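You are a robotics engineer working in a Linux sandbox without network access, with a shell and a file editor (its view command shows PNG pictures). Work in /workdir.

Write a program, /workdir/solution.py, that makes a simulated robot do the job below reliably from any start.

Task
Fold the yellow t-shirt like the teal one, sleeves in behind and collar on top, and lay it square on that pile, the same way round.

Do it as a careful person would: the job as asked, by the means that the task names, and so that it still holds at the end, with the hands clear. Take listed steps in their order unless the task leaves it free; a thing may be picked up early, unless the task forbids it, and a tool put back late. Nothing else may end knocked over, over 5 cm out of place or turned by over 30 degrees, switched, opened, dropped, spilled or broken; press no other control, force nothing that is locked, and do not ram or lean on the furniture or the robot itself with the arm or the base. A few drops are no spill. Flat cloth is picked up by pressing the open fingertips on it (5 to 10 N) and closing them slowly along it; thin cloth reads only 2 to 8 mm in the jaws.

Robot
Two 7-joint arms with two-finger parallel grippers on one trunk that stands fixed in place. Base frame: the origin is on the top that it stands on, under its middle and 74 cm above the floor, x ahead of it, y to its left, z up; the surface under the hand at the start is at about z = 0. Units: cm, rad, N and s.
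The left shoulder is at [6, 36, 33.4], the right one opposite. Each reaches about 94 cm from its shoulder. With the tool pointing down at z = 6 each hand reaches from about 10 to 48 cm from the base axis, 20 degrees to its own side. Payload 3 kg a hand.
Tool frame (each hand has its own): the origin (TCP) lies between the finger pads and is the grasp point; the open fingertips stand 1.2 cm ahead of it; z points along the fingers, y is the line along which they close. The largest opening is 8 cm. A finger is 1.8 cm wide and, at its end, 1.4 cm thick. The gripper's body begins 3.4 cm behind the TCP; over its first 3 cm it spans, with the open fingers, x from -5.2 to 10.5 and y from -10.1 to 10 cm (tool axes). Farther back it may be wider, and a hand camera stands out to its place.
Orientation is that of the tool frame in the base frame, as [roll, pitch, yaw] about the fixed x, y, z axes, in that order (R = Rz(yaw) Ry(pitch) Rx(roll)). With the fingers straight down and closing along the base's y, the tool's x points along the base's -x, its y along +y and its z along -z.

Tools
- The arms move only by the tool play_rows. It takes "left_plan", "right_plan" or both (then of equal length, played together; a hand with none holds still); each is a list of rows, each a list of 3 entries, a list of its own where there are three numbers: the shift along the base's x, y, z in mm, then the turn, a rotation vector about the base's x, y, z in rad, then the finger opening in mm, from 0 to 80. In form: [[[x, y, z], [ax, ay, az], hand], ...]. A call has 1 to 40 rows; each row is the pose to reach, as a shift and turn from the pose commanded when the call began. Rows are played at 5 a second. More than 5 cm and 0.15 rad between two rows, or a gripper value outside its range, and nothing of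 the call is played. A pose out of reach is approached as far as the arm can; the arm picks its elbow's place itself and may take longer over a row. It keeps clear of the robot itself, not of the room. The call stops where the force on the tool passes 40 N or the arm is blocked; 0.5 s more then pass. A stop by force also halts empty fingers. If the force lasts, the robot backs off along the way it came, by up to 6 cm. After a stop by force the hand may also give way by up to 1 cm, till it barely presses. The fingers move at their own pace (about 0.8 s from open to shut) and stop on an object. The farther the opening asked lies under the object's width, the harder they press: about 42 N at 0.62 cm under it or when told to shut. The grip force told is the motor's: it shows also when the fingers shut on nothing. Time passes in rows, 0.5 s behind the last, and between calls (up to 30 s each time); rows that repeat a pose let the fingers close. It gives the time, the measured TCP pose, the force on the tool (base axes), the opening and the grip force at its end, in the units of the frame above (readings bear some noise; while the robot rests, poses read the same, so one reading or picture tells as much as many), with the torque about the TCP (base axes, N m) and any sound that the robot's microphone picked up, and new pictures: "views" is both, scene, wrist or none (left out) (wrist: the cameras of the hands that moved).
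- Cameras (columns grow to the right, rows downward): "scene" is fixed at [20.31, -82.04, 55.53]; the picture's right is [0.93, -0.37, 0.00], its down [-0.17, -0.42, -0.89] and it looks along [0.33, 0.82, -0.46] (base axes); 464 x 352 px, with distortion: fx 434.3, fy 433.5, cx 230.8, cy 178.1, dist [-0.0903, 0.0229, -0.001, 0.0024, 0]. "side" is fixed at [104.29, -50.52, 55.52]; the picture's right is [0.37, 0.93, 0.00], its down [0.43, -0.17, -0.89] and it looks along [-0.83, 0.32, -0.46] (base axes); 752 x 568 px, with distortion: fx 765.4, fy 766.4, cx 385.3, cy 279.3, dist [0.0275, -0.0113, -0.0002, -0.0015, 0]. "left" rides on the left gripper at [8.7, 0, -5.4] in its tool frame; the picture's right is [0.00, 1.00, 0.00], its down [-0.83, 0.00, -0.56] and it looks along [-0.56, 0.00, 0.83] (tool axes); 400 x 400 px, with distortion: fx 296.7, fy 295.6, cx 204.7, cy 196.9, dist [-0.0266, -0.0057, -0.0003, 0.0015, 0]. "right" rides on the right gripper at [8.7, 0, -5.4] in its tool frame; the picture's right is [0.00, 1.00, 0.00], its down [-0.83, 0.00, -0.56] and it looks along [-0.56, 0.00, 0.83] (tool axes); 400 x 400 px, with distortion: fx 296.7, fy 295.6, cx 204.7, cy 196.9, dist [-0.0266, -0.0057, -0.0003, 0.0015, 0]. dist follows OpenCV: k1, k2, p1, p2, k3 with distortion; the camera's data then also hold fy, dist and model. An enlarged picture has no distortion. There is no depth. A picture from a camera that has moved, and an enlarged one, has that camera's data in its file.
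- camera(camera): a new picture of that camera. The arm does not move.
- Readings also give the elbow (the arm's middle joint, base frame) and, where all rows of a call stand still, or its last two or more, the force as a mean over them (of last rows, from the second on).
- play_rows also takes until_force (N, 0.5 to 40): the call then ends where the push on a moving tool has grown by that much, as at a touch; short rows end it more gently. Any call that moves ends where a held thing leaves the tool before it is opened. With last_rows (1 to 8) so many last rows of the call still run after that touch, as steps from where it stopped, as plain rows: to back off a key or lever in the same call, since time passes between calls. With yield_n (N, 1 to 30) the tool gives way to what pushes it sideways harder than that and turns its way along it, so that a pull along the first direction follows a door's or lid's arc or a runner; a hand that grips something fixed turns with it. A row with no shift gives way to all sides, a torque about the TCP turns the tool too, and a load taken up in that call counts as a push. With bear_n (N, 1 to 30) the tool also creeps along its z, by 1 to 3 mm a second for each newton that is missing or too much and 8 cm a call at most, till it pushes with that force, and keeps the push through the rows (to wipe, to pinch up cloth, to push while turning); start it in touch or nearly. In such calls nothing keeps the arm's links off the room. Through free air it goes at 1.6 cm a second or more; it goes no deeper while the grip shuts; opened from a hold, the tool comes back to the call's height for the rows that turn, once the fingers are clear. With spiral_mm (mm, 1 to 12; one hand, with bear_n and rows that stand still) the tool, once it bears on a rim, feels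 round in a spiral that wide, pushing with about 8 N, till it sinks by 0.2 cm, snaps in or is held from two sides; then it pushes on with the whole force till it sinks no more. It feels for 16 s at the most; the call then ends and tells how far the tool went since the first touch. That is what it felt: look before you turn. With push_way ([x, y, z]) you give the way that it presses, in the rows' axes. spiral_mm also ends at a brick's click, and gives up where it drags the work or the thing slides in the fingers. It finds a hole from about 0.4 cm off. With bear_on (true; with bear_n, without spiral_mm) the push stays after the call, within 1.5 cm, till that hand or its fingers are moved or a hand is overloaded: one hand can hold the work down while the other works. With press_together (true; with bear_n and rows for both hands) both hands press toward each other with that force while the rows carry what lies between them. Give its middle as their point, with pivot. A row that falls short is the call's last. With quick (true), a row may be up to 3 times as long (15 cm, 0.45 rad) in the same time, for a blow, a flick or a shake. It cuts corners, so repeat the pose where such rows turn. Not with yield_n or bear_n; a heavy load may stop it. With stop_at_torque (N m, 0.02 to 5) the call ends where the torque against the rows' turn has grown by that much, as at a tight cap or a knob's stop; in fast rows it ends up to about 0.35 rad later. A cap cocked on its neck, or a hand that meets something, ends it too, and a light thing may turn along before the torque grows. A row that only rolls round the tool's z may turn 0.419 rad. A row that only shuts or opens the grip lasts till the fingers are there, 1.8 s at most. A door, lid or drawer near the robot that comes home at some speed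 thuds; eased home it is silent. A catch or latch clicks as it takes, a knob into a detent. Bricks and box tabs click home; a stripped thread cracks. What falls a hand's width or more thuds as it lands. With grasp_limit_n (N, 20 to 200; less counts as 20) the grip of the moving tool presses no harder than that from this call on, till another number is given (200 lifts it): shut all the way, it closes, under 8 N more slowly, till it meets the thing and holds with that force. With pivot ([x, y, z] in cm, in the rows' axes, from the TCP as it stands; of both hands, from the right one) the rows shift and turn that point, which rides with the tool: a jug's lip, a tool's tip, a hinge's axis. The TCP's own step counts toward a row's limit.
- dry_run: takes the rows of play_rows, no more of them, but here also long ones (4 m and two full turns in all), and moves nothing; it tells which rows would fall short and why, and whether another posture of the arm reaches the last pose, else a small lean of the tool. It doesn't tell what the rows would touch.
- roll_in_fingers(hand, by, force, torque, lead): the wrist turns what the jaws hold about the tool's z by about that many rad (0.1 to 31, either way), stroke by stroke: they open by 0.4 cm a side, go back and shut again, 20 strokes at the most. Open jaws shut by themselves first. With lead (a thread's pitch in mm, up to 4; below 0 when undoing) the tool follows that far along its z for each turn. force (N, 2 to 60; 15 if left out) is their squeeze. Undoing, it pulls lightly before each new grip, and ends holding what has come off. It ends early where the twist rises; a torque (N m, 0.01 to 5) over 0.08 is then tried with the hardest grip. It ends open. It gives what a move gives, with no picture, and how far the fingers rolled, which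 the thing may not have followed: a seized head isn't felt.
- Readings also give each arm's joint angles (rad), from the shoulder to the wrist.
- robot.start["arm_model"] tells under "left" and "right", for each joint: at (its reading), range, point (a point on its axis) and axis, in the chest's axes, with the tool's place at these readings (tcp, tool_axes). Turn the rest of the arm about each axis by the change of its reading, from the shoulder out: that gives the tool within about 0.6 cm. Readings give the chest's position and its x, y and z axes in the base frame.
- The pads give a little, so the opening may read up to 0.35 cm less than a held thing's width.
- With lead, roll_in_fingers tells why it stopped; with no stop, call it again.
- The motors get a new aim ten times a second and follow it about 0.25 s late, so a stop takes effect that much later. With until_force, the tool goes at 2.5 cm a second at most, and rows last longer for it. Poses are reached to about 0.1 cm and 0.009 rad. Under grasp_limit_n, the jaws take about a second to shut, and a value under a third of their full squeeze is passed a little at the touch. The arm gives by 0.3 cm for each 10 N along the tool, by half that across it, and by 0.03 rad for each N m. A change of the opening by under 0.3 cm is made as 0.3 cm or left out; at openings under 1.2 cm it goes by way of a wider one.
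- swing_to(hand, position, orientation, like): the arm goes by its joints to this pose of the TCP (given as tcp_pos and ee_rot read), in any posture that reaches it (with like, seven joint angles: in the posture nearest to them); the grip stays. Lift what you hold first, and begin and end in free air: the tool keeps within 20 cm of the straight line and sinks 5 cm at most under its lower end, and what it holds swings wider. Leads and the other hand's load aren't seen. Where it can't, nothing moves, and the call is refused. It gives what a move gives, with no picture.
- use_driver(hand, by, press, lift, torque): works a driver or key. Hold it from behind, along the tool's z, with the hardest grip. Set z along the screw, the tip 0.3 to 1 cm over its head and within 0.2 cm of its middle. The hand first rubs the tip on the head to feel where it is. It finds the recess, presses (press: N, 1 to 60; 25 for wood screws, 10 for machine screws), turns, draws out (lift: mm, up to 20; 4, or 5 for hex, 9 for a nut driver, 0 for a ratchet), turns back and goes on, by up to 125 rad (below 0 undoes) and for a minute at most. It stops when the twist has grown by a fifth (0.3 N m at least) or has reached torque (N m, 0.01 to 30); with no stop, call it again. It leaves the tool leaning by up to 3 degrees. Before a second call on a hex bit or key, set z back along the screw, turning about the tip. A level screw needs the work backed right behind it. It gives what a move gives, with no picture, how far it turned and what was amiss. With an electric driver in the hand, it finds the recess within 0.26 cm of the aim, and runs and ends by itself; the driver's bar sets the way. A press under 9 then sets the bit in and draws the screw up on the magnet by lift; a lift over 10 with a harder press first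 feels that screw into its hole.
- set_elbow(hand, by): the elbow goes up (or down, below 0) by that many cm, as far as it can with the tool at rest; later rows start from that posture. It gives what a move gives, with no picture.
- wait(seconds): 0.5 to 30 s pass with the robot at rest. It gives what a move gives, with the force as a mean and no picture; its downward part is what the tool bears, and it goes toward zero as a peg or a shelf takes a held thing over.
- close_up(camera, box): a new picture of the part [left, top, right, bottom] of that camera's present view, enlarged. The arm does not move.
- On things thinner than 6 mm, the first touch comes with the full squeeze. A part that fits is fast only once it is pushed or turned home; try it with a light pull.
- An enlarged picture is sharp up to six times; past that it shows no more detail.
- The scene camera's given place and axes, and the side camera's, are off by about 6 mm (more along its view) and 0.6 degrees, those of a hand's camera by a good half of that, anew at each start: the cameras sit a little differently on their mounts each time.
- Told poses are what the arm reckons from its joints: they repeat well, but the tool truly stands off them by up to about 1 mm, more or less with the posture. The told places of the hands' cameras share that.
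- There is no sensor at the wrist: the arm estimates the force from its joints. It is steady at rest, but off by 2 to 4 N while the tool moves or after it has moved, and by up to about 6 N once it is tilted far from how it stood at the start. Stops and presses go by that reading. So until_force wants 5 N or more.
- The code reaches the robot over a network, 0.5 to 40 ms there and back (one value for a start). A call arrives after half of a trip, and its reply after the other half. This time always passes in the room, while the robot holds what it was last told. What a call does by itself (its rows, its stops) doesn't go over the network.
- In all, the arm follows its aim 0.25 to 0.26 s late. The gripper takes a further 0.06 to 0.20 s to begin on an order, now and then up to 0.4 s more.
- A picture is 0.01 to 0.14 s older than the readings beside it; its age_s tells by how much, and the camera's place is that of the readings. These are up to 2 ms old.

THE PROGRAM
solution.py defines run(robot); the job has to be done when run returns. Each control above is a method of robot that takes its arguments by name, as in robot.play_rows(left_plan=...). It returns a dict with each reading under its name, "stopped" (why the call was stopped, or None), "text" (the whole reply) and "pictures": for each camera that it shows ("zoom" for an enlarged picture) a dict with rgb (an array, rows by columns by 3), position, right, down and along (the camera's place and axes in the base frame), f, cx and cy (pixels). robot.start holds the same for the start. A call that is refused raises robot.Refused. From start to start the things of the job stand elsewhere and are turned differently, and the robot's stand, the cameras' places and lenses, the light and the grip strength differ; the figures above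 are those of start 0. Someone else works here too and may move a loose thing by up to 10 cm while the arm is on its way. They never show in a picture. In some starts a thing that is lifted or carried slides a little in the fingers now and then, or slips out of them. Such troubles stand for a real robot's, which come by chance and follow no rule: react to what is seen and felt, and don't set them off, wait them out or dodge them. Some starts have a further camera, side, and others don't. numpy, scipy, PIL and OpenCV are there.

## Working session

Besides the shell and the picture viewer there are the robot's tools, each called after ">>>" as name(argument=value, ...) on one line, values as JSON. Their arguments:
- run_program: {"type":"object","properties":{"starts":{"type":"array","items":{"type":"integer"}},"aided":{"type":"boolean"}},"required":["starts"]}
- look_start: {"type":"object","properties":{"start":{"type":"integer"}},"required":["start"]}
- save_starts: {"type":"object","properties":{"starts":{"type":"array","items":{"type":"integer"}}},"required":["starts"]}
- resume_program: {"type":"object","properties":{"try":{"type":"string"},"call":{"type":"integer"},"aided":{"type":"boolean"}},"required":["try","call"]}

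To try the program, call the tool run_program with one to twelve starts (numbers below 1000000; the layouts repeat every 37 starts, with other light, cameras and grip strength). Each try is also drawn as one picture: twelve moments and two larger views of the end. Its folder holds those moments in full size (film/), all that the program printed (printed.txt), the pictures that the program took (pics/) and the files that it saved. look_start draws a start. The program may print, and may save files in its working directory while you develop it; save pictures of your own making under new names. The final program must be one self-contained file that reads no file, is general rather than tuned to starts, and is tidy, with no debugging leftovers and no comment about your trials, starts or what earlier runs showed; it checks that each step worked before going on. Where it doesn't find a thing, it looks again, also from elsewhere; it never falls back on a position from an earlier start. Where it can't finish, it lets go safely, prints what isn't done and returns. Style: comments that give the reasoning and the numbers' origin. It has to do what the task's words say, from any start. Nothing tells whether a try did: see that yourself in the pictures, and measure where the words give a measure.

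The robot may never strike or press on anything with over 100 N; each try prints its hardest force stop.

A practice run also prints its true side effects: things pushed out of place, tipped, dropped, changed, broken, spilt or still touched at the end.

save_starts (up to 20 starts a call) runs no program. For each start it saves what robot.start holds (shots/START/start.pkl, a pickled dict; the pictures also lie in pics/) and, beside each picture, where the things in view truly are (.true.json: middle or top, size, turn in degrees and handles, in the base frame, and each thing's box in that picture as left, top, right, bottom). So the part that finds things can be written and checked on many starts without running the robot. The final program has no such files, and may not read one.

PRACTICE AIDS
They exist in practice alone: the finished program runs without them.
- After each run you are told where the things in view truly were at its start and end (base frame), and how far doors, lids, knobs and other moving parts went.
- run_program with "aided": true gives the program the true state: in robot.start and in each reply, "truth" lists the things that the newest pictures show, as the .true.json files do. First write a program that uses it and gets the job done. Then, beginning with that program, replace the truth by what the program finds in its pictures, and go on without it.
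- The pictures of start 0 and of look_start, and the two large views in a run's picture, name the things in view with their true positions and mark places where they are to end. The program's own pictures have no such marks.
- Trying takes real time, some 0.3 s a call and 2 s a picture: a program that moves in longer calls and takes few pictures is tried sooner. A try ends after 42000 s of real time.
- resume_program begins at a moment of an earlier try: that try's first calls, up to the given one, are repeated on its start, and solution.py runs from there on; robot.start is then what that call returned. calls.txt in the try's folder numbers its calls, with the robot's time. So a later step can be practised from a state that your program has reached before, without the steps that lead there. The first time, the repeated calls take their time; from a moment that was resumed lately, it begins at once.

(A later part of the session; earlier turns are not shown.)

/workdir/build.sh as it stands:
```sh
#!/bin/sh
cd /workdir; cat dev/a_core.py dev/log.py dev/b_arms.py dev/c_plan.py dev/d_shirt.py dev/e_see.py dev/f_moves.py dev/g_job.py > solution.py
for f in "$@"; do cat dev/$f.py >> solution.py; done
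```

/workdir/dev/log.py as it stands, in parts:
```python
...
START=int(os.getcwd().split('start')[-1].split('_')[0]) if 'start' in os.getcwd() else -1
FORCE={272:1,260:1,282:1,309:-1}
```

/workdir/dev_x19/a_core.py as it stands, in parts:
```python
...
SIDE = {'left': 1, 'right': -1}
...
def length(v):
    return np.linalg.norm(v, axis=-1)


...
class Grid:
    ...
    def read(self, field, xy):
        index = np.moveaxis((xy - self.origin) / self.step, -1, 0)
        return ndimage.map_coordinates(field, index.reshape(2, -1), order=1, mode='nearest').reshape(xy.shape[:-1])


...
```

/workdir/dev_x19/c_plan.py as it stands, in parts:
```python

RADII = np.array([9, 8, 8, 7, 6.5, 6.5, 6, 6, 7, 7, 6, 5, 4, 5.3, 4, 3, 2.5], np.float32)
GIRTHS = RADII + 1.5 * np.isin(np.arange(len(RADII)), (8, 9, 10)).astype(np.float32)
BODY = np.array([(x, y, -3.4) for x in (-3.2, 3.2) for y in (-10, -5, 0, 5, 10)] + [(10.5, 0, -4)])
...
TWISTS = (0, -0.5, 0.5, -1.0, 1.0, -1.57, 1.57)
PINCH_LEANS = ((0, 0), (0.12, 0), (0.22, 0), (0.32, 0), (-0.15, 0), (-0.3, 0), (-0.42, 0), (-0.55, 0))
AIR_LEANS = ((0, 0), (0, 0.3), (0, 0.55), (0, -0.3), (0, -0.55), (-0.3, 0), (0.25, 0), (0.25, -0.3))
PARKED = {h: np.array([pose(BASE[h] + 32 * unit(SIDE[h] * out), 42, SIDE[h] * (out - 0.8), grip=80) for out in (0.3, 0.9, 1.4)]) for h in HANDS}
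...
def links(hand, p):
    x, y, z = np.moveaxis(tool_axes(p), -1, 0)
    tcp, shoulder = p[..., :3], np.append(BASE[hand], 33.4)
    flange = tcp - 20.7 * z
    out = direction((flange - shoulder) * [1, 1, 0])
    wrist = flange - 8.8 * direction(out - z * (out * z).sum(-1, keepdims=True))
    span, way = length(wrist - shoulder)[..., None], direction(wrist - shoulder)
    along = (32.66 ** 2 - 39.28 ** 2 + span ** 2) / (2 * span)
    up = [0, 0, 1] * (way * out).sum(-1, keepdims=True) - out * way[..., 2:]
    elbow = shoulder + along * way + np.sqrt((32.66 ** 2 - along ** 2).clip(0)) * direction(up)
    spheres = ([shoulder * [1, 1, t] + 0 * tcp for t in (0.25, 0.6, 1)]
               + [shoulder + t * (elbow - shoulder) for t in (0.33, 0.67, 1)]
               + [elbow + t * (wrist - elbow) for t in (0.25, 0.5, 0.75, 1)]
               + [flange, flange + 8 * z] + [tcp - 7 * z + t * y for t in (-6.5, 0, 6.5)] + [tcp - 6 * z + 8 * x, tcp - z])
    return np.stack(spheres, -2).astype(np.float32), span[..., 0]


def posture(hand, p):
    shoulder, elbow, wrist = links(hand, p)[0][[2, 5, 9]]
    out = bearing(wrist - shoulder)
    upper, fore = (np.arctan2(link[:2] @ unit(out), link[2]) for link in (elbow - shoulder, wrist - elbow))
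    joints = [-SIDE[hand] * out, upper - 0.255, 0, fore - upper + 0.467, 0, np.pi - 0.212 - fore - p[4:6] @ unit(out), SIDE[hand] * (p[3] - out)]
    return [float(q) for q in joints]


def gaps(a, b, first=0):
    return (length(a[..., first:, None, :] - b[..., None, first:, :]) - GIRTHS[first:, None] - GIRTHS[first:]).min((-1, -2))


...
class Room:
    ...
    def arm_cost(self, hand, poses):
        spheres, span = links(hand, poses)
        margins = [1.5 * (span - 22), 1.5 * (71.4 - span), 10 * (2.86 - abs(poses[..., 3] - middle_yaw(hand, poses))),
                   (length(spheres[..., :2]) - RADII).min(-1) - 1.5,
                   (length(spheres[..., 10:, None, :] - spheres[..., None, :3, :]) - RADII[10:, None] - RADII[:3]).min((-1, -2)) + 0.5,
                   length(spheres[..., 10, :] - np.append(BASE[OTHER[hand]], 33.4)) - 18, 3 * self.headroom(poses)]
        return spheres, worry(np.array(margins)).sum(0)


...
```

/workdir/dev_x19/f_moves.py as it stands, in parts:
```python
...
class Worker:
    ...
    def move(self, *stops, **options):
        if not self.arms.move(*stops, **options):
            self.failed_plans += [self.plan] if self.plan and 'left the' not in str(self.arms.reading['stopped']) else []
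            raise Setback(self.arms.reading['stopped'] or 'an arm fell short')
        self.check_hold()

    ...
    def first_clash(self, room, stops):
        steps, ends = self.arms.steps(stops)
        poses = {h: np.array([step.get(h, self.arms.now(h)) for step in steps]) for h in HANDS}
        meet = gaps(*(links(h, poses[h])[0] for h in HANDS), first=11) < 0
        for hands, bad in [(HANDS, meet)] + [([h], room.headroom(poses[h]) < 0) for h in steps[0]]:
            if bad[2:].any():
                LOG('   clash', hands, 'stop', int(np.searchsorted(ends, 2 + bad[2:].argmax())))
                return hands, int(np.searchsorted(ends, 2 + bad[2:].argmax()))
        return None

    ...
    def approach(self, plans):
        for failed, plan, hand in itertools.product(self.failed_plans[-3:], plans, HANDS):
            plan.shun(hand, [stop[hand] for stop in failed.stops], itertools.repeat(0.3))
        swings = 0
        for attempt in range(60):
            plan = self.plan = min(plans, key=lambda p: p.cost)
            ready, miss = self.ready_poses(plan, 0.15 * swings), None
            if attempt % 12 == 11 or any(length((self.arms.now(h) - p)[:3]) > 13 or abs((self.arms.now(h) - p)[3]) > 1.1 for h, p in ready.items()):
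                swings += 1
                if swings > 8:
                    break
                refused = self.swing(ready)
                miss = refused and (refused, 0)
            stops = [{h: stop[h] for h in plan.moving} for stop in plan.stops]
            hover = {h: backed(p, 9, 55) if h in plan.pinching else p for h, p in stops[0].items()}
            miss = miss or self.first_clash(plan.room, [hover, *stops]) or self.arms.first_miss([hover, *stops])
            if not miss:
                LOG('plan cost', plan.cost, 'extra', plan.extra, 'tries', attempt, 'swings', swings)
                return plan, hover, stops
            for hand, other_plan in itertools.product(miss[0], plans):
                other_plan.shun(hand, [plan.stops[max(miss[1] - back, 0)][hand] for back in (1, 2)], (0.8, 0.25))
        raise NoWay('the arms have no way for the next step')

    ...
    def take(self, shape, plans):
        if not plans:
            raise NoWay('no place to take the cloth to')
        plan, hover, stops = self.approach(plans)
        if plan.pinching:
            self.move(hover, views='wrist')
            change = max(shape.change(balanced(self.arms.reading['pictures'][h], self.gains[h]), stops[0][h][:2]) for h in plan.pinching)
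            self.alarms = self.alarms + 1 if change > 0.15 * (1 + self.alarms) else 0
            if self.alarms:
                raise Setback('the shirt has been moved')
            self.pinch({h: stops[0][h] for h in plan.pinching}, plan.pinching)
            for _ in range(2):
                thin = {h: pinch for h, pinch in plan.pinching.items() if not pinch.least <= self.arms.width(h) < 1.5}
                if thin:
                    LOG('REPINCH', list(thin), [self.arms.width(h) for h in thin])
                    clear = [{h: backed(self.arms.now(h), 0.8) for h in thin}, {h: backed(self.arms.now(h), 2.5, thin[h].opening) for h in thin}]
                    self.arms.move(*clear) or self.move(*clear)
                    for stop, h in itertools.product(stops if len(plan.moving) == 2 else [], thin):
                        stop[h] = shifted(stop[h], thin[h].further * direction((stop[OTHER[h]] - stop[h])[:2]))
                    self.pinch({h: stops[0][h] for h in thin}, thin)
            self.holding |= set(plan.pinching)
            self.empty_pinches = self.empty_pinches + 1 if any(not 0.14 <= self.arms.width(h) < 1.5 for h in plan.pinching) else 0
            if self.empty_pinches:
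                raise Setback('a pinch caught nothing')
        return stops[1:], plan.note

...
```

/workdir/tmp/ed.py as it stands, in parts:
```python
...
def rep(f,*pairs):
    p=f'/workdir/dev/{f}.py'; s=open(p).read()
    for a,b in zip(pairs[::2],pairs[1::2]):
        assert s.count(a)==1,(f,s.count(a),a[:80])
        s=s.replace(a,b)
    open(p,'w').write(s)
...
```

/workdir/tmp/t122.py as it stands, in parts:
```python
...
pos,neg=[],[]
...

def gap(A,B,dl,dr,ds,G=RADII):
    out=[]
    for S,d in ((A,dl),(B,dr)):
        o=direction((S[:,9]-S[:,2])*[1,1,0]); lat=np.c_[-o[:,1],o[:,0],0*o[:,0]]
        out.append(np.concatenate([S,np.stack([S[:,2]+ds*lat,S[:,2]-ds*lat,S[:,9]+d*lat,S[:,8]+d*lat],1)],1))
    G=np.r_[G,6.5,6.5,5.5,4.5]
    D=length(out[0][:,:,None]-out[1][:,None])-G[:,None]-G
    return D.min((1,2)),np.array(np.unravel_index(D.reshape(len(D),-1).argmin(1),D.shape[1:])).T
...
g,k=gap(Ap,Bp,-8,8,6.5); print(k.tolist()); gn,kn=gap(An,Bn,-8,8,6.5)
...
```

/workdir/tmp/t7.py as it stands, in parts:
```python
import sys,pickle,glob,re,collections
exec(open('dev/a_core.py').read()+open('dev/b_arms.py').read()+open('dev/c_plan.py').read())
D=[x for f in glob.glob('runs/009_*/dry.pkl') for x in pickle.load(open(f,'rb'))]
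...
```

```bash
cd /workdir && cat tmp/ed.py; cat > tmp/e20.py <<'E'
import sys; sys.path.insert(0,'tmp')
from ed import *
rep('dev/c_plan.py',
"RADII = np.array([9, 8, 8, 7, 6.5, 6.5, 6, 6, 7, 7, 6, 5, 4, 5.3, 4, 3, 2.5], np.float32)\nGIRTHS = RADII + 1.5 * np.isin(np.arange(len(RADII)), (8, 9, 10)).astype(np.float32)",
"RADII = np.array([9, 8, 8, 7.5, 7, 6.5, 6.5, 6, 6, 7, 7, 5, 6, 5, 4, 5.3, 4, 3, 2.5], np.float32)\nSHOULDER_JOINT, ELBOW, WRIST, FLANGE = 2, 6, 10, 12\nGIRTHS = RADII + 1.5 * np.isin(np.arange(len(RADII)), (WRIST - 1, WRIST, FLANGE)).astype(np.float32)",
"(0.32, 0), (-0.15, 0)","(0.32, 0), (0.42, 0), (-0.15, 0)",
"(0.25, 0), (0.25, -0.3))","(0.25, 0), (0.42, 0), (0.25, -0.3))",
"    spheres = ([shoulder * [1, 1, t] + 0 * tcp for t in (0.25, 0.6, 1)]\n",
"    leftward = np.cross([0, 0, 1], out)\n    spheres = ([shoulder * [1, 1, t] + 0 * tcp for t in (0.25, 0.6, 1)] + [shoulder - 6.5 * SIDE[hand] * leftward]\n",
"for t in (0.25, 0.5, 0.75, 1)]\n","for t in (0.25, 0.5, 0.75, 1)] + [wrist + 7.5 * leftward]\n",
"[[2, 5, 9]]","[[SHOULDER_JOINT, ELBOW, WRIST]]",
"(length(spheres[..., 10:, None, :] - spheres[..., None, :3, :]) - RADII[10:, None] - RADII[:3])","(length(spheres[..., FLANGE:, None, :] - spheres[..., None, :3, :]) - RADII[FLANGE:, None] - RADII[:3])",
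"length(spheres[..., 10, :] - np.append","length(spheres[..., FLANGE, :] - np.append")
rep('dev/f_moves.py',"first=11","first=FLANGE + 1","itertools.repeat(0.3)","itertools.repeat(0.6)",
"self.move(hover, views='wrist')","self.move(dict(hover, speed=13), views='wrist')")
rep('dev/log.py',"[0][5]","[0][ELBOW]","FORCE={272:1,260:1,282:1,309:-1}","FORCE={}")
E
python tmp/e20.py && python - <<'E'
s=open('tmp/t121.py').read()
s=s[:s.index('def gap(')]+'''
new=lambda A,B:gaps(A,B)
keep=[i for i in range(19) if i not in (3,11)]
old=lambda A,B:(length(A[:,keep,None]-B[:,None,keep])-GIRTHS[keep,None]-GIRTHS[keep]).min((1,2))
print(new(Ap,Bp).round(1)); print(old(Ap,Bp).round(1))
a,b=new(An,Bn),old(An,Bn); print(np.percentile(a,[0,0.5,1,2,5,10,20]).round(1),np.percentile(b,[0,0.5,1,2,5,10,20]).round(1))
D=length(An[:,:,None]-Bn[:,None])-GIRTHS[:,None]-GIRTHS; k=np.array(np.unravel_index(D.reshape(len(D),-1).argmin(1),D.shape[1:])).T
seen=set()
for i in np.argsort(a)[:70]:
    if b[i]-a[i]>0.7 and neg[i][1][:12] not in seen: seen.add(neg[i][1][:12]); print(neg[i][1],a[i].round(1),b[i].round(1),k[i],neg[i][0][0][:6].tolist(),neg[i][0][1][:6].tolist())
'''
open('tmp/t122.py','w').write(s)
E
python tmp/t122.py; cat tmp/t111.py
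```

```text
import sys
def rep(f,*pairs):
    p=f'/workdir/dev/{f}.py'; s=open(p).read()
    for a,b in zip(pairs[::2],pairs[1::2]):
        assert s.count(a)==1,(f,s.count(a),a[:80])
        s=s.replace(a,b)
    open(p,'w').write(s)
def between(f,a,b,new):
    p=f'/workdir/dev/{f}.py'; s=open(p).read()
    assert s.count(a)==1,(f,s.count(a),a[:80])
    i=s.index(a); j=s.index(b,i+1) if b else len(s)
    open(p,'w').write(s[:i]+new+s[j:])
14 1802
-8 -8 0 pos [0. 4. 4. 5. 5. 5. 4. 3. 8. 7. 7. 7. 4. 5.] rank 0.298 neg [-5.  -3.9 -2.  -0.9  0.5  1.9]
-8 0 0 pos [0. 4. 4. 5. 5. 5. 4. 3. 8. 7. 7. 7. 4. 5.] rank 0.289 neg [-2.5 -1.3 -1.2 -0.4  0.7  2. ]
-8 8 0 pos [0. 4. 2. 4. 4. 5. 4. 3. 6. 5. 6. 6. 4. 5.] rank 0.363 neg [-2.5 -1.7 -1.3 -0.9  0.1  1.1]
0 -8 0 pos [ 2.  7.  4.  5.  5.  8.  5.  7. 10.  7.  7.  7.  4.  5.] rank 0.274 neg [-1.5 -0.4  0.8  1.8  2.6  3.5]
0 0 0 pos [ 2.  7.  4.  5.  5.  8.  5.  7. 10.  7.  7.  7.  4.  5.] rank 0.27 neg [-0.9  1.1  1.6  1.9  2.7  3.5]
0 8 0 pos [2. 4. 2. 4. 4. 6. 4. 7. 6. 5. 6. 6. 4. 5.] rank 0.244 neg [-1.9 -1.3 -0.6  0.2  1.4  2.6]
8 -8 0 pos [ 2.  7.  4.  5.  5.  8.  5.  7. 10.  7.  7.  7.  4.  5.] rank 0.274 neg [-1.5 -0.4  0.5  1.8  2.6  3.5]
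8 0 0 pos [ 2.  7.  4.  5.  5.  8.  5.  7. 10.  7.  7.  7.  4.  5.] rank 0.271 neg [-0.9  0.5  1.4  1.9  2.7  3.5]
8 8 0 pos [2. 4. 2. 4. 4. 6. 4. 7. 6. 5. 6. 6. 4. 5.] rank 0.245 neg [-4.  -1.3 -0.6  0.1  1.4  2.6]
-8 -8 6.5 pos [0. 4. 4. 5. 5. 5. 4. 3. 8. 6. 7. 7. 4. 5.] rank 0.305 neg [-5.  -3.9 -2.6 -1.3  0.3  1.6]
-8 0 6.5 pos [0. 4. 4. 5. 5. 5. 4. 3. 8. 6. 7. 7. 4. 5.] rank 0.296 neg [-2.9 -2.1 -1.3 -0.7  0.6  1.9]
-8 8 6.5 pos [-1.  0. -2. -1. -1.  2. -1.  3.  2.  1.  1.  1. -0.  0.] rank 0.084 neg [-3.  -2.4 -1.9 -1.3  0.   0.9]
0 -8 6.5 pos [2. 7. 4. 5. 5. 8. 5. 7. 8. 6. 7. 7. 4. 5.] rank 0.267 neg [-1.5 -0.5  0.5  1.4  2.5  3.2]
0 0 6.5 pos [2. 7. 4. 5. 5. 8. 5. 7. 8. 6. 7. 7. 4. 5.] rank 0.264 neg [-0.9  0.2  1.3  1.8  2.6  3.3]
0 8 6.5 pos [-1.  0. -2. -1. -1.  2. -1.  7.  2.  1.  1.  1. -0.  0.] rank 0.059 neg [-3.  -1.4 -0.8  0.   1.2  2.4]
8 -8 6.5 pos [2. 7. 4. 5. 5. 8. 5. 7. 8. 6. 7. 7. 4. 5.] rank 0.268 neg [-1.5 -0.5  0.3  1.3  2.5  3.2]
8 0 6.5 pos [2. 7. 4. 5. 5. 8. 5. 7. 8. 6. 7. 7. 4. 5.] rank 0.265 neg [-0.9 -0.   1.1  1.8  2.6  3.3]
8 8 6.5 pos [-1.  0. -2. -1. -1.  2. -1.  7.  2.  1.  1.  1. -0.  0.] rank 0.06 neg [-4.  -1.5 -0.8 -0.   1.1  2.3]
[[18, 19], [18, 19], [18, 19], [18, 19], [18, 19], [18, 19], [18, 19], [19, 19], [18, 19], [18, 19], [18, 19], [18, 19], [18, 19], [18, 19]]
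030_start223 m38 -3.0 [18 19] [45.4, 47.6, 14.3, -2.4, -0.2, -0.2] [25.5, 30.9, 14.7, 0.7, 0.0, 0.0]
027_start67/ m85 -2.9 [19 17] [25.1, -37.2, 7.5, -0.6, 0.0, -0.1] [38.1, -50.4, 8.8, 2.5, -0.3, 0.1]
027_start67/ m84 -2.9 [19 17] [25.1, -37.2, 7.5, -0.6, 0.0, -0.1] [37.6, -50.1, 7.0, 2.5, -0.3, 0.1]
027_start67/ m86 -2.9 [19 17] [25.1, -37.2, 7.5, -0.6, 0.0, -0.1] [38.4, -50.4, 9.8, 2.5, -0.3, 0.1]
031_start275 m80 -2.8 [18 19] [39.2, 50.5, 10.0, -1.9, -0.1, -0.3] [28.0, 36.1, 10.4, 1.3, 0.1, 0.2]
027_start67/ m83 -2.7 [19 17] [25.2, -37.1, 7.5, -0.6, 0.0, -0.1] [38.5, -48.9, 7.0, 2.5, -0.3, 0.1]
027_start67/ m82 -2.6 [19 17] [25.2, -37.1, 7.5, -0.6, 0.0, -0.1] [39.3, -47.8, 7.0, 2.5, -0.3, 0.1]
027_start67/ m81 -2.6 [19 17] [25.2, -37.1, 7.5, -0.6, 0.0, -0.1] [39.3, -47.7, 7.0, 2.5, -0.3, 0.1]
031_start275 m104 -2.5 [19 10] [52.7, 32.9, 1.9, -2.2, -0.2, -0.2] [43.6, 21.6, 1.9, 0.9, 0.0, 0.0]
027_start47/ m130 -2.4 [19 10] [65.9, 25.4, 6.1, -2.1, 0.0, -0.0] [57.7, 12.0, 5.8, 1.0, 0.1, 0.1]
027_start47/ m129 -2.3 [19 10] [65.9, 25.4, 6.3, -2.1, 0.0, 0.0] [57.7, 11.9, 6.4, 1.0, 0.1, 0.1]
031_start309 m92 -2.1 [19 10] [53.4, 31.9, 2.3, -2.3, -0.2, -0.2] [43.7, 20.6, 2.1, 0.9, 0.0, -0.0]
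027_start59/ m91 -2.1 [19 17] [21.8, -37.4, 9.8, -0.2, -0.3, 0.0] [34.8, -49.3, 9.2, 2.4, -0.5, 0.2]
024_start45/ m60 -2.0 [18 19] [40.2, 50.3, 10.2, -2.3, -0.2, -0.2] [27.8, 34.3, 10.4, 0.9, 0.0, 0.1]
031_start309 m93 -2.0 [19 10] [53.5, 32.1, 1.9, -2.3, -0.2, -0.2] [43.7, 20.7, 2.0, 0.9, -0.0, 0.0]
027_start59/ m89 -2.0 [20 17] [21.7, -37.4, 9.8, -0.2, -0.3, 0.1] [34.8, -49.3, 9.2, 2.4, -0.5, 0.2]
024_start42/ m77 -1.9 [10 19] [16.7, 10.0, 1.8, -0.4, -0.3, 0.2] [38.5, 12.5, 1.6, 3.2, -0.2, -0.0]
024_start42/ m76 -1.9 [10 19] [16.8, 10.0, 1.8, -0.4, -0.3, 0.2] [38.6, 12.4, 1.8, 3.2, -0.2, -0.0]
027_start50/ m76 -1.9 [19 10] [62.4, 6.2, 1.6, -2.6, -0.1, -0.1] [46.8, -2.4, 1.6, 0.5, 0.0, 0.0]
029_start83/ m81 -1.8 [19 17] [27.6, -37.5, 17.1, -0.7, 0.1, -0.5] [42.9, -56.6, 18.6, 2.4, -0.2, 0.2]
027_start50/ m75 -1.7 [19 10] [62.3, 6.3, 1.8, -2.6, -0.1, -0.1] [46.8, -2.6, 1.8, 0.5, 0.0, 0.0]
027_start54/ m66 -1.7 [10 19] [12.8, -3.8, 10.6, -0.2, -0.0, -0.0] [25.6, -16.0, 9.4, 2.4, -0.3, -0.3]
027_start54/ m67 -1.7 [10 19] [12.8, -3.8, 10.6, -0.2, -0.0, 0.0] [25.1, -16.6, 8.4, 2.4, -0.3, -0.3]
027_start54/ m68 -1.7 [10 19] [12.8, -3.8, 10.6, -0.2, -0.0, 0.0] [25.1, -16.6, 8.4, 2.4, -0.3, -0.3]
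029_start71/ m148 -1.6 [19 10] [64.2, 26.2, 1.6, -2.2, -0.2, -0.2] [54.7, 14.6, 1.9, 0.9, -0.0, 0.0]
exec(open('/workdir/tmp/base.py').read())
import time
def desc(s,y=-21): return f"{s.total:.1f} {s.frame([0,y]).round().astype(int).tolist()}/{np.degrees(s.frame.angle):.0f}{'+' if s.frame.sign>0 else '-'} d{s.lay.drag}"
def show(room,tag):
    print(tag,room.pile.origin.round(),'docks',[(round(float(c),1),home.local(d.origin).round().astype(int).tolist()) for c,d in sorted(room.docks,key=lambda d:d[0])[:3]])
    for kind in KINDS:
        best={}
        for h in HANDS:
            for s in sites(room,kind,h):
                best.setdefault((h[0],s.frame.sign) if kind=='side' else h[0],s)
        print('    ',kind,' | '.join(f"{k[0]} {desc(s,0 if kind=='wide' else -21)}" for k,s in sorted(best.items(),key=lambda kv:kv[1].total)),flush=True)
KINDS=os.environ.get('KINDS','side hem shoulders wide').split() if 'os' in dir() else None
import os
KINDS=os.environ.get('KINDS','side hem shoulders wide').split()
for n in map(int,sys.argv[1:]):
    r=room_of(n); home=r.pile
    rooms=list(waiting_rooms(r))
    for room in (rooms[1:] if home.origin[1]>0 and n!=21 else rooms[:1]):
        t=time.time(); room.docks=find_docks(room,home)
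        show(room,f'{n} edges {r.edges[[0,3]]} waiting {home.local(room.pile.origin).round()}'); print('     %.0f s'%(time.time()-t))Traceback (most recent call last):
  File "/workdir/tmp/e20.py", line 3, in <module>
    rep('dev/c_plan.py',
    ~~~^^^^^^^^^^^^^^^^^
    "RADII = np.array([9, 8, 8, 7, 6.5, 6.5, 6, 6, 7, 7, 6, 5, 4, 5.3, 4, 3, 2.5], np.float32)\nGIRTHS = RADII + 1.5 * np.isin(np.arange(len(RADII)), (8, 9, 10)).astype(np.float32)",
    ^^^^^^^^^^^^^^^^^^^^^^^^^^^^^^^^^^^^^^^^^^^^^^^^^^^^^^^^^^^^^^^^^^^^^^^^^^^^^^^^^^^^^^^^^^^^^^^^^^^^^^^^^^^^^^^^^^^^^^^^^^^^^^^^^^^^^^^^^^^^^^^^^^^^^^^^^^^^^^^^^^^^^^^^^^^^^^^^^^
    ...<7 lines>...
    "(length(spheres[..., 10:, None, :] - spheres[..., None, :3, :]) - RADII[10:, None] - RADII[:3])","(length(spheres[..., FLANGE:, None, :] - spheres[..., None, :3, :]) - RADII[FLANGE:, None] - RADII[:3])",
    ^^^^^^^^^^^^^^^^^^^^^^^^^^^^^^^^^^^^^^^^^^^^^^^^^^^^^^^^^^^^^^^^^^^^^^^^^^^^^^^^^^^^^^^^^^^^^^^^^^^^^^^^^^^^^^^^^^^^^^^^^^^^^^^^^^^^^^^^^^^^^^^^^^^^^^^^^^^^^^^^^^^^^^^^^^^^^^^^^^^^^^^^^^^^^^^^^^^^^^^^^^^^
    "length(spheres[..., 10, :] - np.append","length(spheres[..., FLANGE, :] - np.append")
    ^^^^^^^^^^^^^^^^^^^^^^^^^^^^^^^^^^^^^^^^^^^^^^^^^^^^^^^^^^^^^^^^^^^^^^^^^^^^^^^^^^^^^^
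  File "/workdir/tmp/ed.py", line 3, in rep
    p=f'/workdir/dev/{f}.py'; s=open(p).read()
                                ~~~~^^^
FileNotFoundError: [Errno 2] No such file or directory: '/workdir/dev/dev/c_plan.py.py'
```

```bash
cd /workdir; ls; cat tmp/e20.py; cat tmp/ed.py; wc -l dev/*
```

```text
build.sh
dev
dev_x10
dev_x13
dev_x14
dev_x16
dev_x17
dev_x17b
dev_x19
dev_x5
dev_x6
dev_x7
dev_x9
log.txt
pics
runs
shots
solution.py
start0
tmp
import sys; sys.path.insert(0,'tmp')
from ed import *
rep('dev/c_plan.py',
"RADII = np.array([9, 8, 8, 7, 6.5, 6.5, 6, 6, 7, 7, 6, 5, 4, 5.3, 4, 3, 2.5], np.float32)\nGIRTHS = RADII + 1.5 * np.isin(np.arange(len(RADII)), (8, 9, 10)).astype(np.float32)",
"RADII = np.array([9, 8, 8, 7.5, 7, 6.5, 6.5, 6, 6, 7, 7, 5, 6, 5, 4, 5.3, 4, 3, 2.5], np.float32)\nSHOULDER_JOINT, ELBOW, WRIST, FLANGE = 2, 6, 10, 12\nGIRTHS = RADII + 1.5 * np.isin(np.arange(len(RADII)), (WRIST - 1, WRIST, FLANGE)).astype(np.float32)",
"(0.32, 0), (-0.15, 0)","(0.32, 0), (0.42, 0), (-0.15, 0)",
"(0.25, 0), (0.25, -0.3))","(0.25, 0), (0.42, 0), (0.25, -0.3))",
"    spheres = ([shoulder * [1, 1, t] + 0 * tcp for t in (0.25, 0.6, 1)]\n",
"    leftward = np.cross([0, 0, 1], out)\n    spheres = ([shoulder * [1, 1, t] + 0 * tcp for t in (0.25, 0.6, 1)] + [shoulder - 6.5 * SIDE[hand] * leftward]\n",
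"for t in (0.25, 0.5, 0.75, 1)]\n","for t in (0.25, 0.5, 0.75, 1)] + [wrist + 7.5 * leftward]\n",
"[[2, 5, 9]]","[[SHOULDER_JOINT, ELBOW, WRIST]]",
"(length(spheres[..., 10:, None, :] - spheres[..., None, :3, :]) - RADII[10:, None] - RADII[:3])","(length(spheres[..., FLANGE:, None, :] - spheres[..., None, :3, :]) - RADII[FLANGE:, None] - RADII[:3])",
"length(spheres[..., 10, :] - np.append","length(spheres[..., FLANGE, :] - np.append")
rep('dev/f_moves.py',"first=11","first=FLANGE + 1","itertools.repeat(0.3)","itertools.repeat(0.6)",
"self.move(hover, views='wrist')","self.move(dict(hover, speed=13), views='wrist')")
rep('dev/log.py',"[0][5]","[0][ELBOW]","FORCE={272:1,260:1,282:1,309:-1}","FORCE={}")
import sys
def rep(f,*pairs):
    p=f'/workdir/dev/{f}.py'; s=open(p).read()
    for a,b in zip(pairs[::2],pairs[1::2]):
        assert s.count(a)==1,(f,s.count(a),a[:80])
        s=s.replace(a,b)
    open(p,'w').write(s)
def between(f,a,b,new):
    p=f'/workdir/dev/{f}.py'; s=open(p).read()
    assert s.count(a)==1,(f,s.count(a),a[:80])
    i=s.index(a); j=s.index(b,i+1) if b else len(s)
    open(p,'w').write(s[:i]+new+s[j:])
   135 dev/a_core.py
    75 dev/air.py
   127 dev/b_arms.py
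    46 dev/base0.py
   167 dev/c_plan.py
   294 dev/d_shirt.py
    26 dev/dry.py
   217 dev/e_see.py
   222 dev/f_moves.py
   375 dev/g_job.py
    28 dev/log.py
    66 dev/x10.py
    19 dev/x11.py
    32 dev/x12.py
    90 dev/x13.py
    53 dev/x14.py
    43 dev/x15.py
    39 dev/x16.py
    39 dev/x17.py
    62 dev/x2.py
    27 dev/x3.py
   209 dev/x4.py
   189 dev/x5.py
   334 dev/x6.py
    18 dev/x7.py
    40 dev/x7a.py
    43 dev/x8.py
    20 dev/x9.py
  3035 total
```

```bash
cd /workdir; cat dev/a_core.py dev/log.py dev/b_arms.py
```

```text
import collections
import itertools
import re

import cv2
import numpy as np
from scipy import ndimage, optimize
from scipy.spatial.transform import Rotation

HANDS = ('left', 'right')
OTHER = {'left': 'right', 'right': 'left'}
SIDE = {'left': 1, 'right': -1}
BASE = {'left': np.array([6.0, 36.0]), 'right': np.array([6.0, -36.0])}
CAMERA_AT = np.array([8.7, 0.0, -5.4])
CAMERA_SLANT = 0.594
TABLE_TINT = np.array([0.78, 1, 0.78])


def unit(angle):
    return np.stack([np.cos(angle), np.sin(angle)], -1)


def bearing(v):
    return np.arctan2(v[..., 1], v[..., 0])


def wrap(angle):
    return (angle + np.pi) % (2 * np.pi) - np.pi


def length(v):
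    return np.linalg.norm(v, axis=-1)


def direction(v):
    return v / (length(v)[..., None] + 1e-9)


def project(pic, points):
    d = points - np.asarray(pic['position'])
    depth = d @ np.asarray(pic['along'])
    ahead = depth > 1
    depth = np.where(ahead, depth, 1)
    x, y = d @ np.asarray(pic['right']) / depth, d @ np.asarray(pic['down']) / depth
    r2 = x * x + y * y
    k1, k2, p1, p2, k3 = pic.get('dist', np.zeros(5))
    radial = 1 + r2 * (k1 + r2 * (k2 + r2 * k3))
    u = pic['f'] * (x * radial + 2 * p1 * x * y + p2 * (r2 + 2 * x * x)) + pic['cx']
    v = pic.get('fy', pic['f']) * (y * radial + p1 * (r2 + 2 * y * y) + 2 * p2 * x * y) + pic['cy']
    good = ahead & (r2 < 1.5)
    return np.where(good, u, -99).astype(np.float32), np.where(good, v, -99).astype(np.float32)


def hsv(rgb):
    return cv2.split(cv2.cvtColor(cv2.GaussianBlur(rgb, (0, 0), 0.8).astype(np.float32) / 255, cv2.COLOR_RGB2HSV))


def is_yellow(rgb):
    h, s, v = hsv(rgb)
    return (h > 33) & (h < 66) & (s > 0.48) & (v > 0.08)


def is_teal(rgb):
    h, s, v = hsv(rgb)
    return (h > 164) & (h < 200) & (s > 0.33) & (v > 0.12)


def is_table(rgb):
    h, s, v = hsv(rgb)
    return (h > 62) & (h < 152) & (s > 0.1) & (s < 0.5) & (v > 0.1)


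def balanced(pic, gains):
    return dict(pic, rgb=(pic['rgb'] * gains).round().astype(np.uint8))


def colour_gains(pic, table_points):
    u, v = project(pic, table_points)
    seen = (np.minimum(u, v) > 0) & (u < pic['rgb'].shape[1]) & (v < pic['rgb'].shape[0])
    samples, gains = pic['rgb'][v[seen].astype(int), u[seen].astype(int)], np.ones(3)
    for _ in range(2):
        if len(samples) > 40:
            gains = TABLE_TINT / np.median((samples + 1.0) / (samples[:, 1:2] + 1.0), axis=0)
            gains /= gains.max()
        samples = pic['rgb'][is_table(balanced(pic, gains)['rgb'])]
    return gains


class Grid:
    def __init__(self, centre, half, step):
        self.step = step
        self.origin = np.asarray(centre[:2], float) - half
        self.n = int(2 * half / step)
        self.xy = self.origin + step * np.moveaxis(np.indices((self.n, self.n)), 0, -1)

    def sample(self, pic, image, z, outside=0):
        u, v = project(pic, np.dstack([self.xy, np.full((self.n, self.n), z)]))
        return cv2.remap(image.astype(np.float32), u, v, cv2.INTER_LINEAR, borderValue=outside)

    def read(self, field, xy):
        index = np.moveaxis((xy - self.origin) / self.step, -1, 0)
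        return ndimage.map_coordinates(field, index.reshape(2, -1), order=1, mode='nearest').reshape(xy.shape[:-1])


def largest(mask):
    labels, count = ndimage.label(mask)
    if not count:
        return mask
    return labels == 1 + np.argmax(np.bincount(labels.ravel())[1:])


def find_table(pics):
    grid = Grid((25, 0), 95, 1.0)
    score = np.zeros((grid.n, grid.n))
    for pic in pics:
        rgb = pic['rgb']
        top = is_table(rgb) | is_yellow(rgb) | is_teal(rgb)
        h, s, v = hsv(rgb)
        vote = np.where(top, 1.0, np.where((s > 0.1) & (h < 45), -1.0, -0.3))
        score += grid.sample(pic, vote, 0.0)
    score = np.clip(score, -1, 1)
    seen = score != 0
    xy, score = grid.xy[seen], score[seen]
    best = (-np.inf,)
    for angle in np.radians(np.arange(0, 90)):
        ways = unit(angle + np.arange(4) * np.pi / 2)
        along = np.rint(xy @ ways.T).astype(int)
        edges = np.full(4, 30)
        for k in list(range(4)) * 3:
            inside = (np.delete(along, k, 1) <= np.delete(edges, k)).all(1)
            gain = np.cumsum(np.bincount(along[inside, k].clip(0), score[inside]))
            edges[k] = np.argmax(gain)
        if gain.max() > best[0]:
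            best = (gain.max(), ways, edges.astype(float))
    return best[1], best[2]


import os, time, json
class Log:
    def __init__(s): s.f=open('log.txt','a'); s.t0=time.time(); s.n=0
    def __call__(s,*a): print(*[np.round(x,2).tolist() if isinstance(x,(np.ndarray,float,np.floating)) else x for x in a],file=s.f,flush=True)
    def call(s,arms,last,count,opt):
        l=arms.reading; s.n+=1
        o=[f"m{s.n} t={l['time_s']:.1f} real={time.time()-s.t0:.0f} rows={count}"]
        for h,p in last.items():
            e=length(arms.now(h)[:3]-p[:3])
            o.append(f"{h[0]}:{np.round(arms.now(h)[:6],1).tolist()} F{l[h+'_force']} w{l[h+'_width']}"+(f' ERR{e:.1f}' if e>0.6 else '')+f" e{length(links(h,arms.now(h))[0][5]-l[h+'_elbow']):.0f} q{np.round(l.get(h+'_joint angles',[0]),1).tolist()}".replace(', ',','))
        s(*o,opt or '', l['stopped'] or '')
        for line in l['text'].split('\n'):
            if line and not any(line.startswith(k) for k in ('time_s','left_','right_','chest','left joints','right joints','stopped','stops so far')): s('     |',line[:300])
    def truth(s,rep,tag=''):
        s(tag,'PICS',sorted(f[:3] for f in os.listdir('pics'))[-1] if os.path.isdir('pics') else '')
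        for t in rep.get('truth',[]):
            if 'yellow' in t['name']: s(tag,'TRUTH',t['own_corners'],'neck',t['neck'],'open',t['lies_open'],'top',t['top_z'],'corners',t['corners'])
            elif 'teal' in t['name'] or 'white' in t['name']: s(tag,'TEAL' if 'teal' in t['name'] else 'TEALW',t['centre'],t.get('yaw'))
    def shot(s,arms,tag,*cameras):
        for c in cameras:
            try: rep=arms.robot.camera(camera=c)
            except arms.robot.Refused: pass
        s.truth(rep,tag)
LOG=Log()
START=int(os.getcwd().split('start')[-1].split('_')[0]) if 'start' in os.getcwd() else -1
FORCE={272:1,260:1,282:1,309:-1}


def pose(xy, z, yaw, lean=(0, 0), grip=0):
    return np.array([xy[0], xy[1], z, yaw, lean[0], lean[1], grip], float)


def changed(p, z=None, grip=None):
    p = np.array(p, float)
    p[2] = p[2] if z is None else z
    p[6] = p[6] if grip is None else grip
    return p


def attitude(p):
    tip = np.stack([p[..., 5], -p[..., 4], 0 * p[..., 4]], -1)
    return Rotation.from_rotvec(tip) * Rotation.from_euler('z', p[..., 3]) * Rotation.from_euler('y', np.pi)


def shifted(p, by):
    return p + np.pad(by, (0, 7 - len(by)))


def backed(p, by, grip=None):
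    return changed(shifted(p, attitude(p).apply([0, 0, -by])), grip=grip)


def middle_yaw(hand, xy):
    return bearing(xy[..., :2] - BASE[hand]) - SIDE[hand] * 0.785


def camera_pose(at, target, yaw=None):
    d = np.append(target, 0) - at
    yaw = bearing(d) if yaw is None else yaw
    p = pose(at, at[2], yaw, direction(d[:2]) * np.arctan2(length(d[:2]), -d[2]) - CAMERA_SLANT * unit(yaw), 80)
    return shifted(p, -attitude(p).apply(CAMERA_AT))


class Arms:
    def __init__(self, robot):
        self.robot = robot
        self.reading = robot.start
        self.grip = {h: 10 * min(self.width(h), 8.0) for h in HANDS}

    def width(self, hand):
        return self.reading[hand + '_width']

    def now(self, hand):
        place = np.array(self.reading[hand + '_tcp_pos'])
        turn = Rotation.from_euler('xyz', self.reading[hand + '_ee_rot'])
        z = turn.apply([0, 0, 1])
        lean = direction(z[:2]) * np.arctan2(length(z[:2]), -z[2])
        x = (Rotation.from_rotvec([-lean[1], lean[0], 0]) * turn).apply([-1, 0, 0])
        middle = middle_yaw(hand, place)
        return pose(place, place[2], middle + wrap(bearing(x) - middle), lean, self.grip[hand])

    def steps(self, stops):
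        at = {h: self.now(h) for h in HANDS if any(h in stop for stop in stops)}
        steps, ends = [], []
        for stop in stops:
            goal = {h: stop.get(h, at[h]) for h in at}
            count = max(max(5 * length(goal[h][:3] - at[h][:3]) / stop.get('speed', 23), length(goal[h][3:6] - at[h][3:6]) / 0.13) for h in at)
            for t in np.linspace(0, 1, 1 + max(1, int(np.ceil(count - 1e-6))))[1:]:
                steps.append({h: changed(at[h] + t * (goal[h] - at[h]), grip=goal[h][6]) for h in at})
            at = goal
            ends.append(len(steps) - 1)
        return steps, ends

    def plans(self, steps):
        plans = {}
        for hand in steps[0]:
            start, path = self.now(hand), np.array([step[hand] for step in steps])
            turns = (attitude(path) * attitude(start).inv()).as_rotvec()
            for before, turn in zip(turns, turns[1:]):
                other_way = turn - 2 * np.pi * direction(turn)
                if length(other_way - before) < length(turn - before):
                    turn[:] = other_way
            plans[hand + '_plan'] = [[(10 * (p - start)[:3]).tolist(), turn.tolist(), float(p[6])] for p, turn in zip(path, turns)]
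        return plans

    def move(self, *stops, views='none', **options):
        steps, misses = self.steps(stops)[0], 0
        while steps:
            turned = [max(length(step[h][3:6] - steps[0][h][3:6]) for h in step) for step in steps[:40]]
            count = int(np.argmax(np.append(turned, 9) > 2.5))
            self.reading = self.robot.play_rows(**self.plans(steps[:count]), views=views if count == len(steps) else 'none', **options)
            short = re.search(r'as far as the arm can: row (\d+)', self.reading['text'])
            done = int(short[1]) if short else count
            last, steps = steps[done - 1], steps[done:]
            self.grip.update({h: p[6] for h, p in last.items()})
            LOG.call(self, last, done, options)
            misses += bool(short)
            if self.reading['stopped'] or misses > 3 or short and max(length(self.now(h)[:3] - p[:3]) for h, p in last.items()) > 3:
                return False
            if short and steps:
                steps = self.steps(steps)[0]
        return True

    def first_miss(self, stops):
        steps, ends = self.steps(stops)
        keep = np.union1d(ends, np.linspace(0, len(steps) - 1, 40 - len(stops)).round().astype(int))
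        try:
            text = self.robot.dry_run(**self.plans([steps[i] for i in keep]))['text']
        except self.robot.Refused as why:
            LOG('   refused', why)
            return list(steps[0]), len(stops) - 1
        misses = sorted((int(row), hand) for hand, row in re.findall(r'(left|right) hand would fall short: row (\d+)', text))
        if not misses:
            return None
        row, hand = misses[0]
        LOG('   dry', hand, 'stop', int(np.searchsorted(ends, keep[row - 1])), 'of', len(stops), steps[keep[row - 1]][hand][:6].round(1), re.findall(r'\(row \d+: ([^;]*; [^;]*)', text)[:1])
        return [hand], int(np.searchsorted(ends, keep[row - 1]))

    def swing(self, hand, p):
        if length(p[:3] - self.now(hand)[:3]) < 0.5 and length(p[3:6] - self.now(hand)[3:6]) < 0.03:
            return True
        try:
            self.reading = self.robot.swing_to(hand=hand, position=p[:3].tolist(), orientation=attitude(p).as_euler('xyz').tolist(), like=posture(hand, p))
        except self.robot.Refused as why:
            LOG('   swing refused', hand, p[:6].round(1), why)
            return False
        LOG.call(self, {hand: p}, 'swing', '')
        return not self.reading['stopped']

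    def picture(self, camera):
        reply = self.robot.camera(camera=camera)
        LOG.last = reply
        return reply['pictures'][camera]
```

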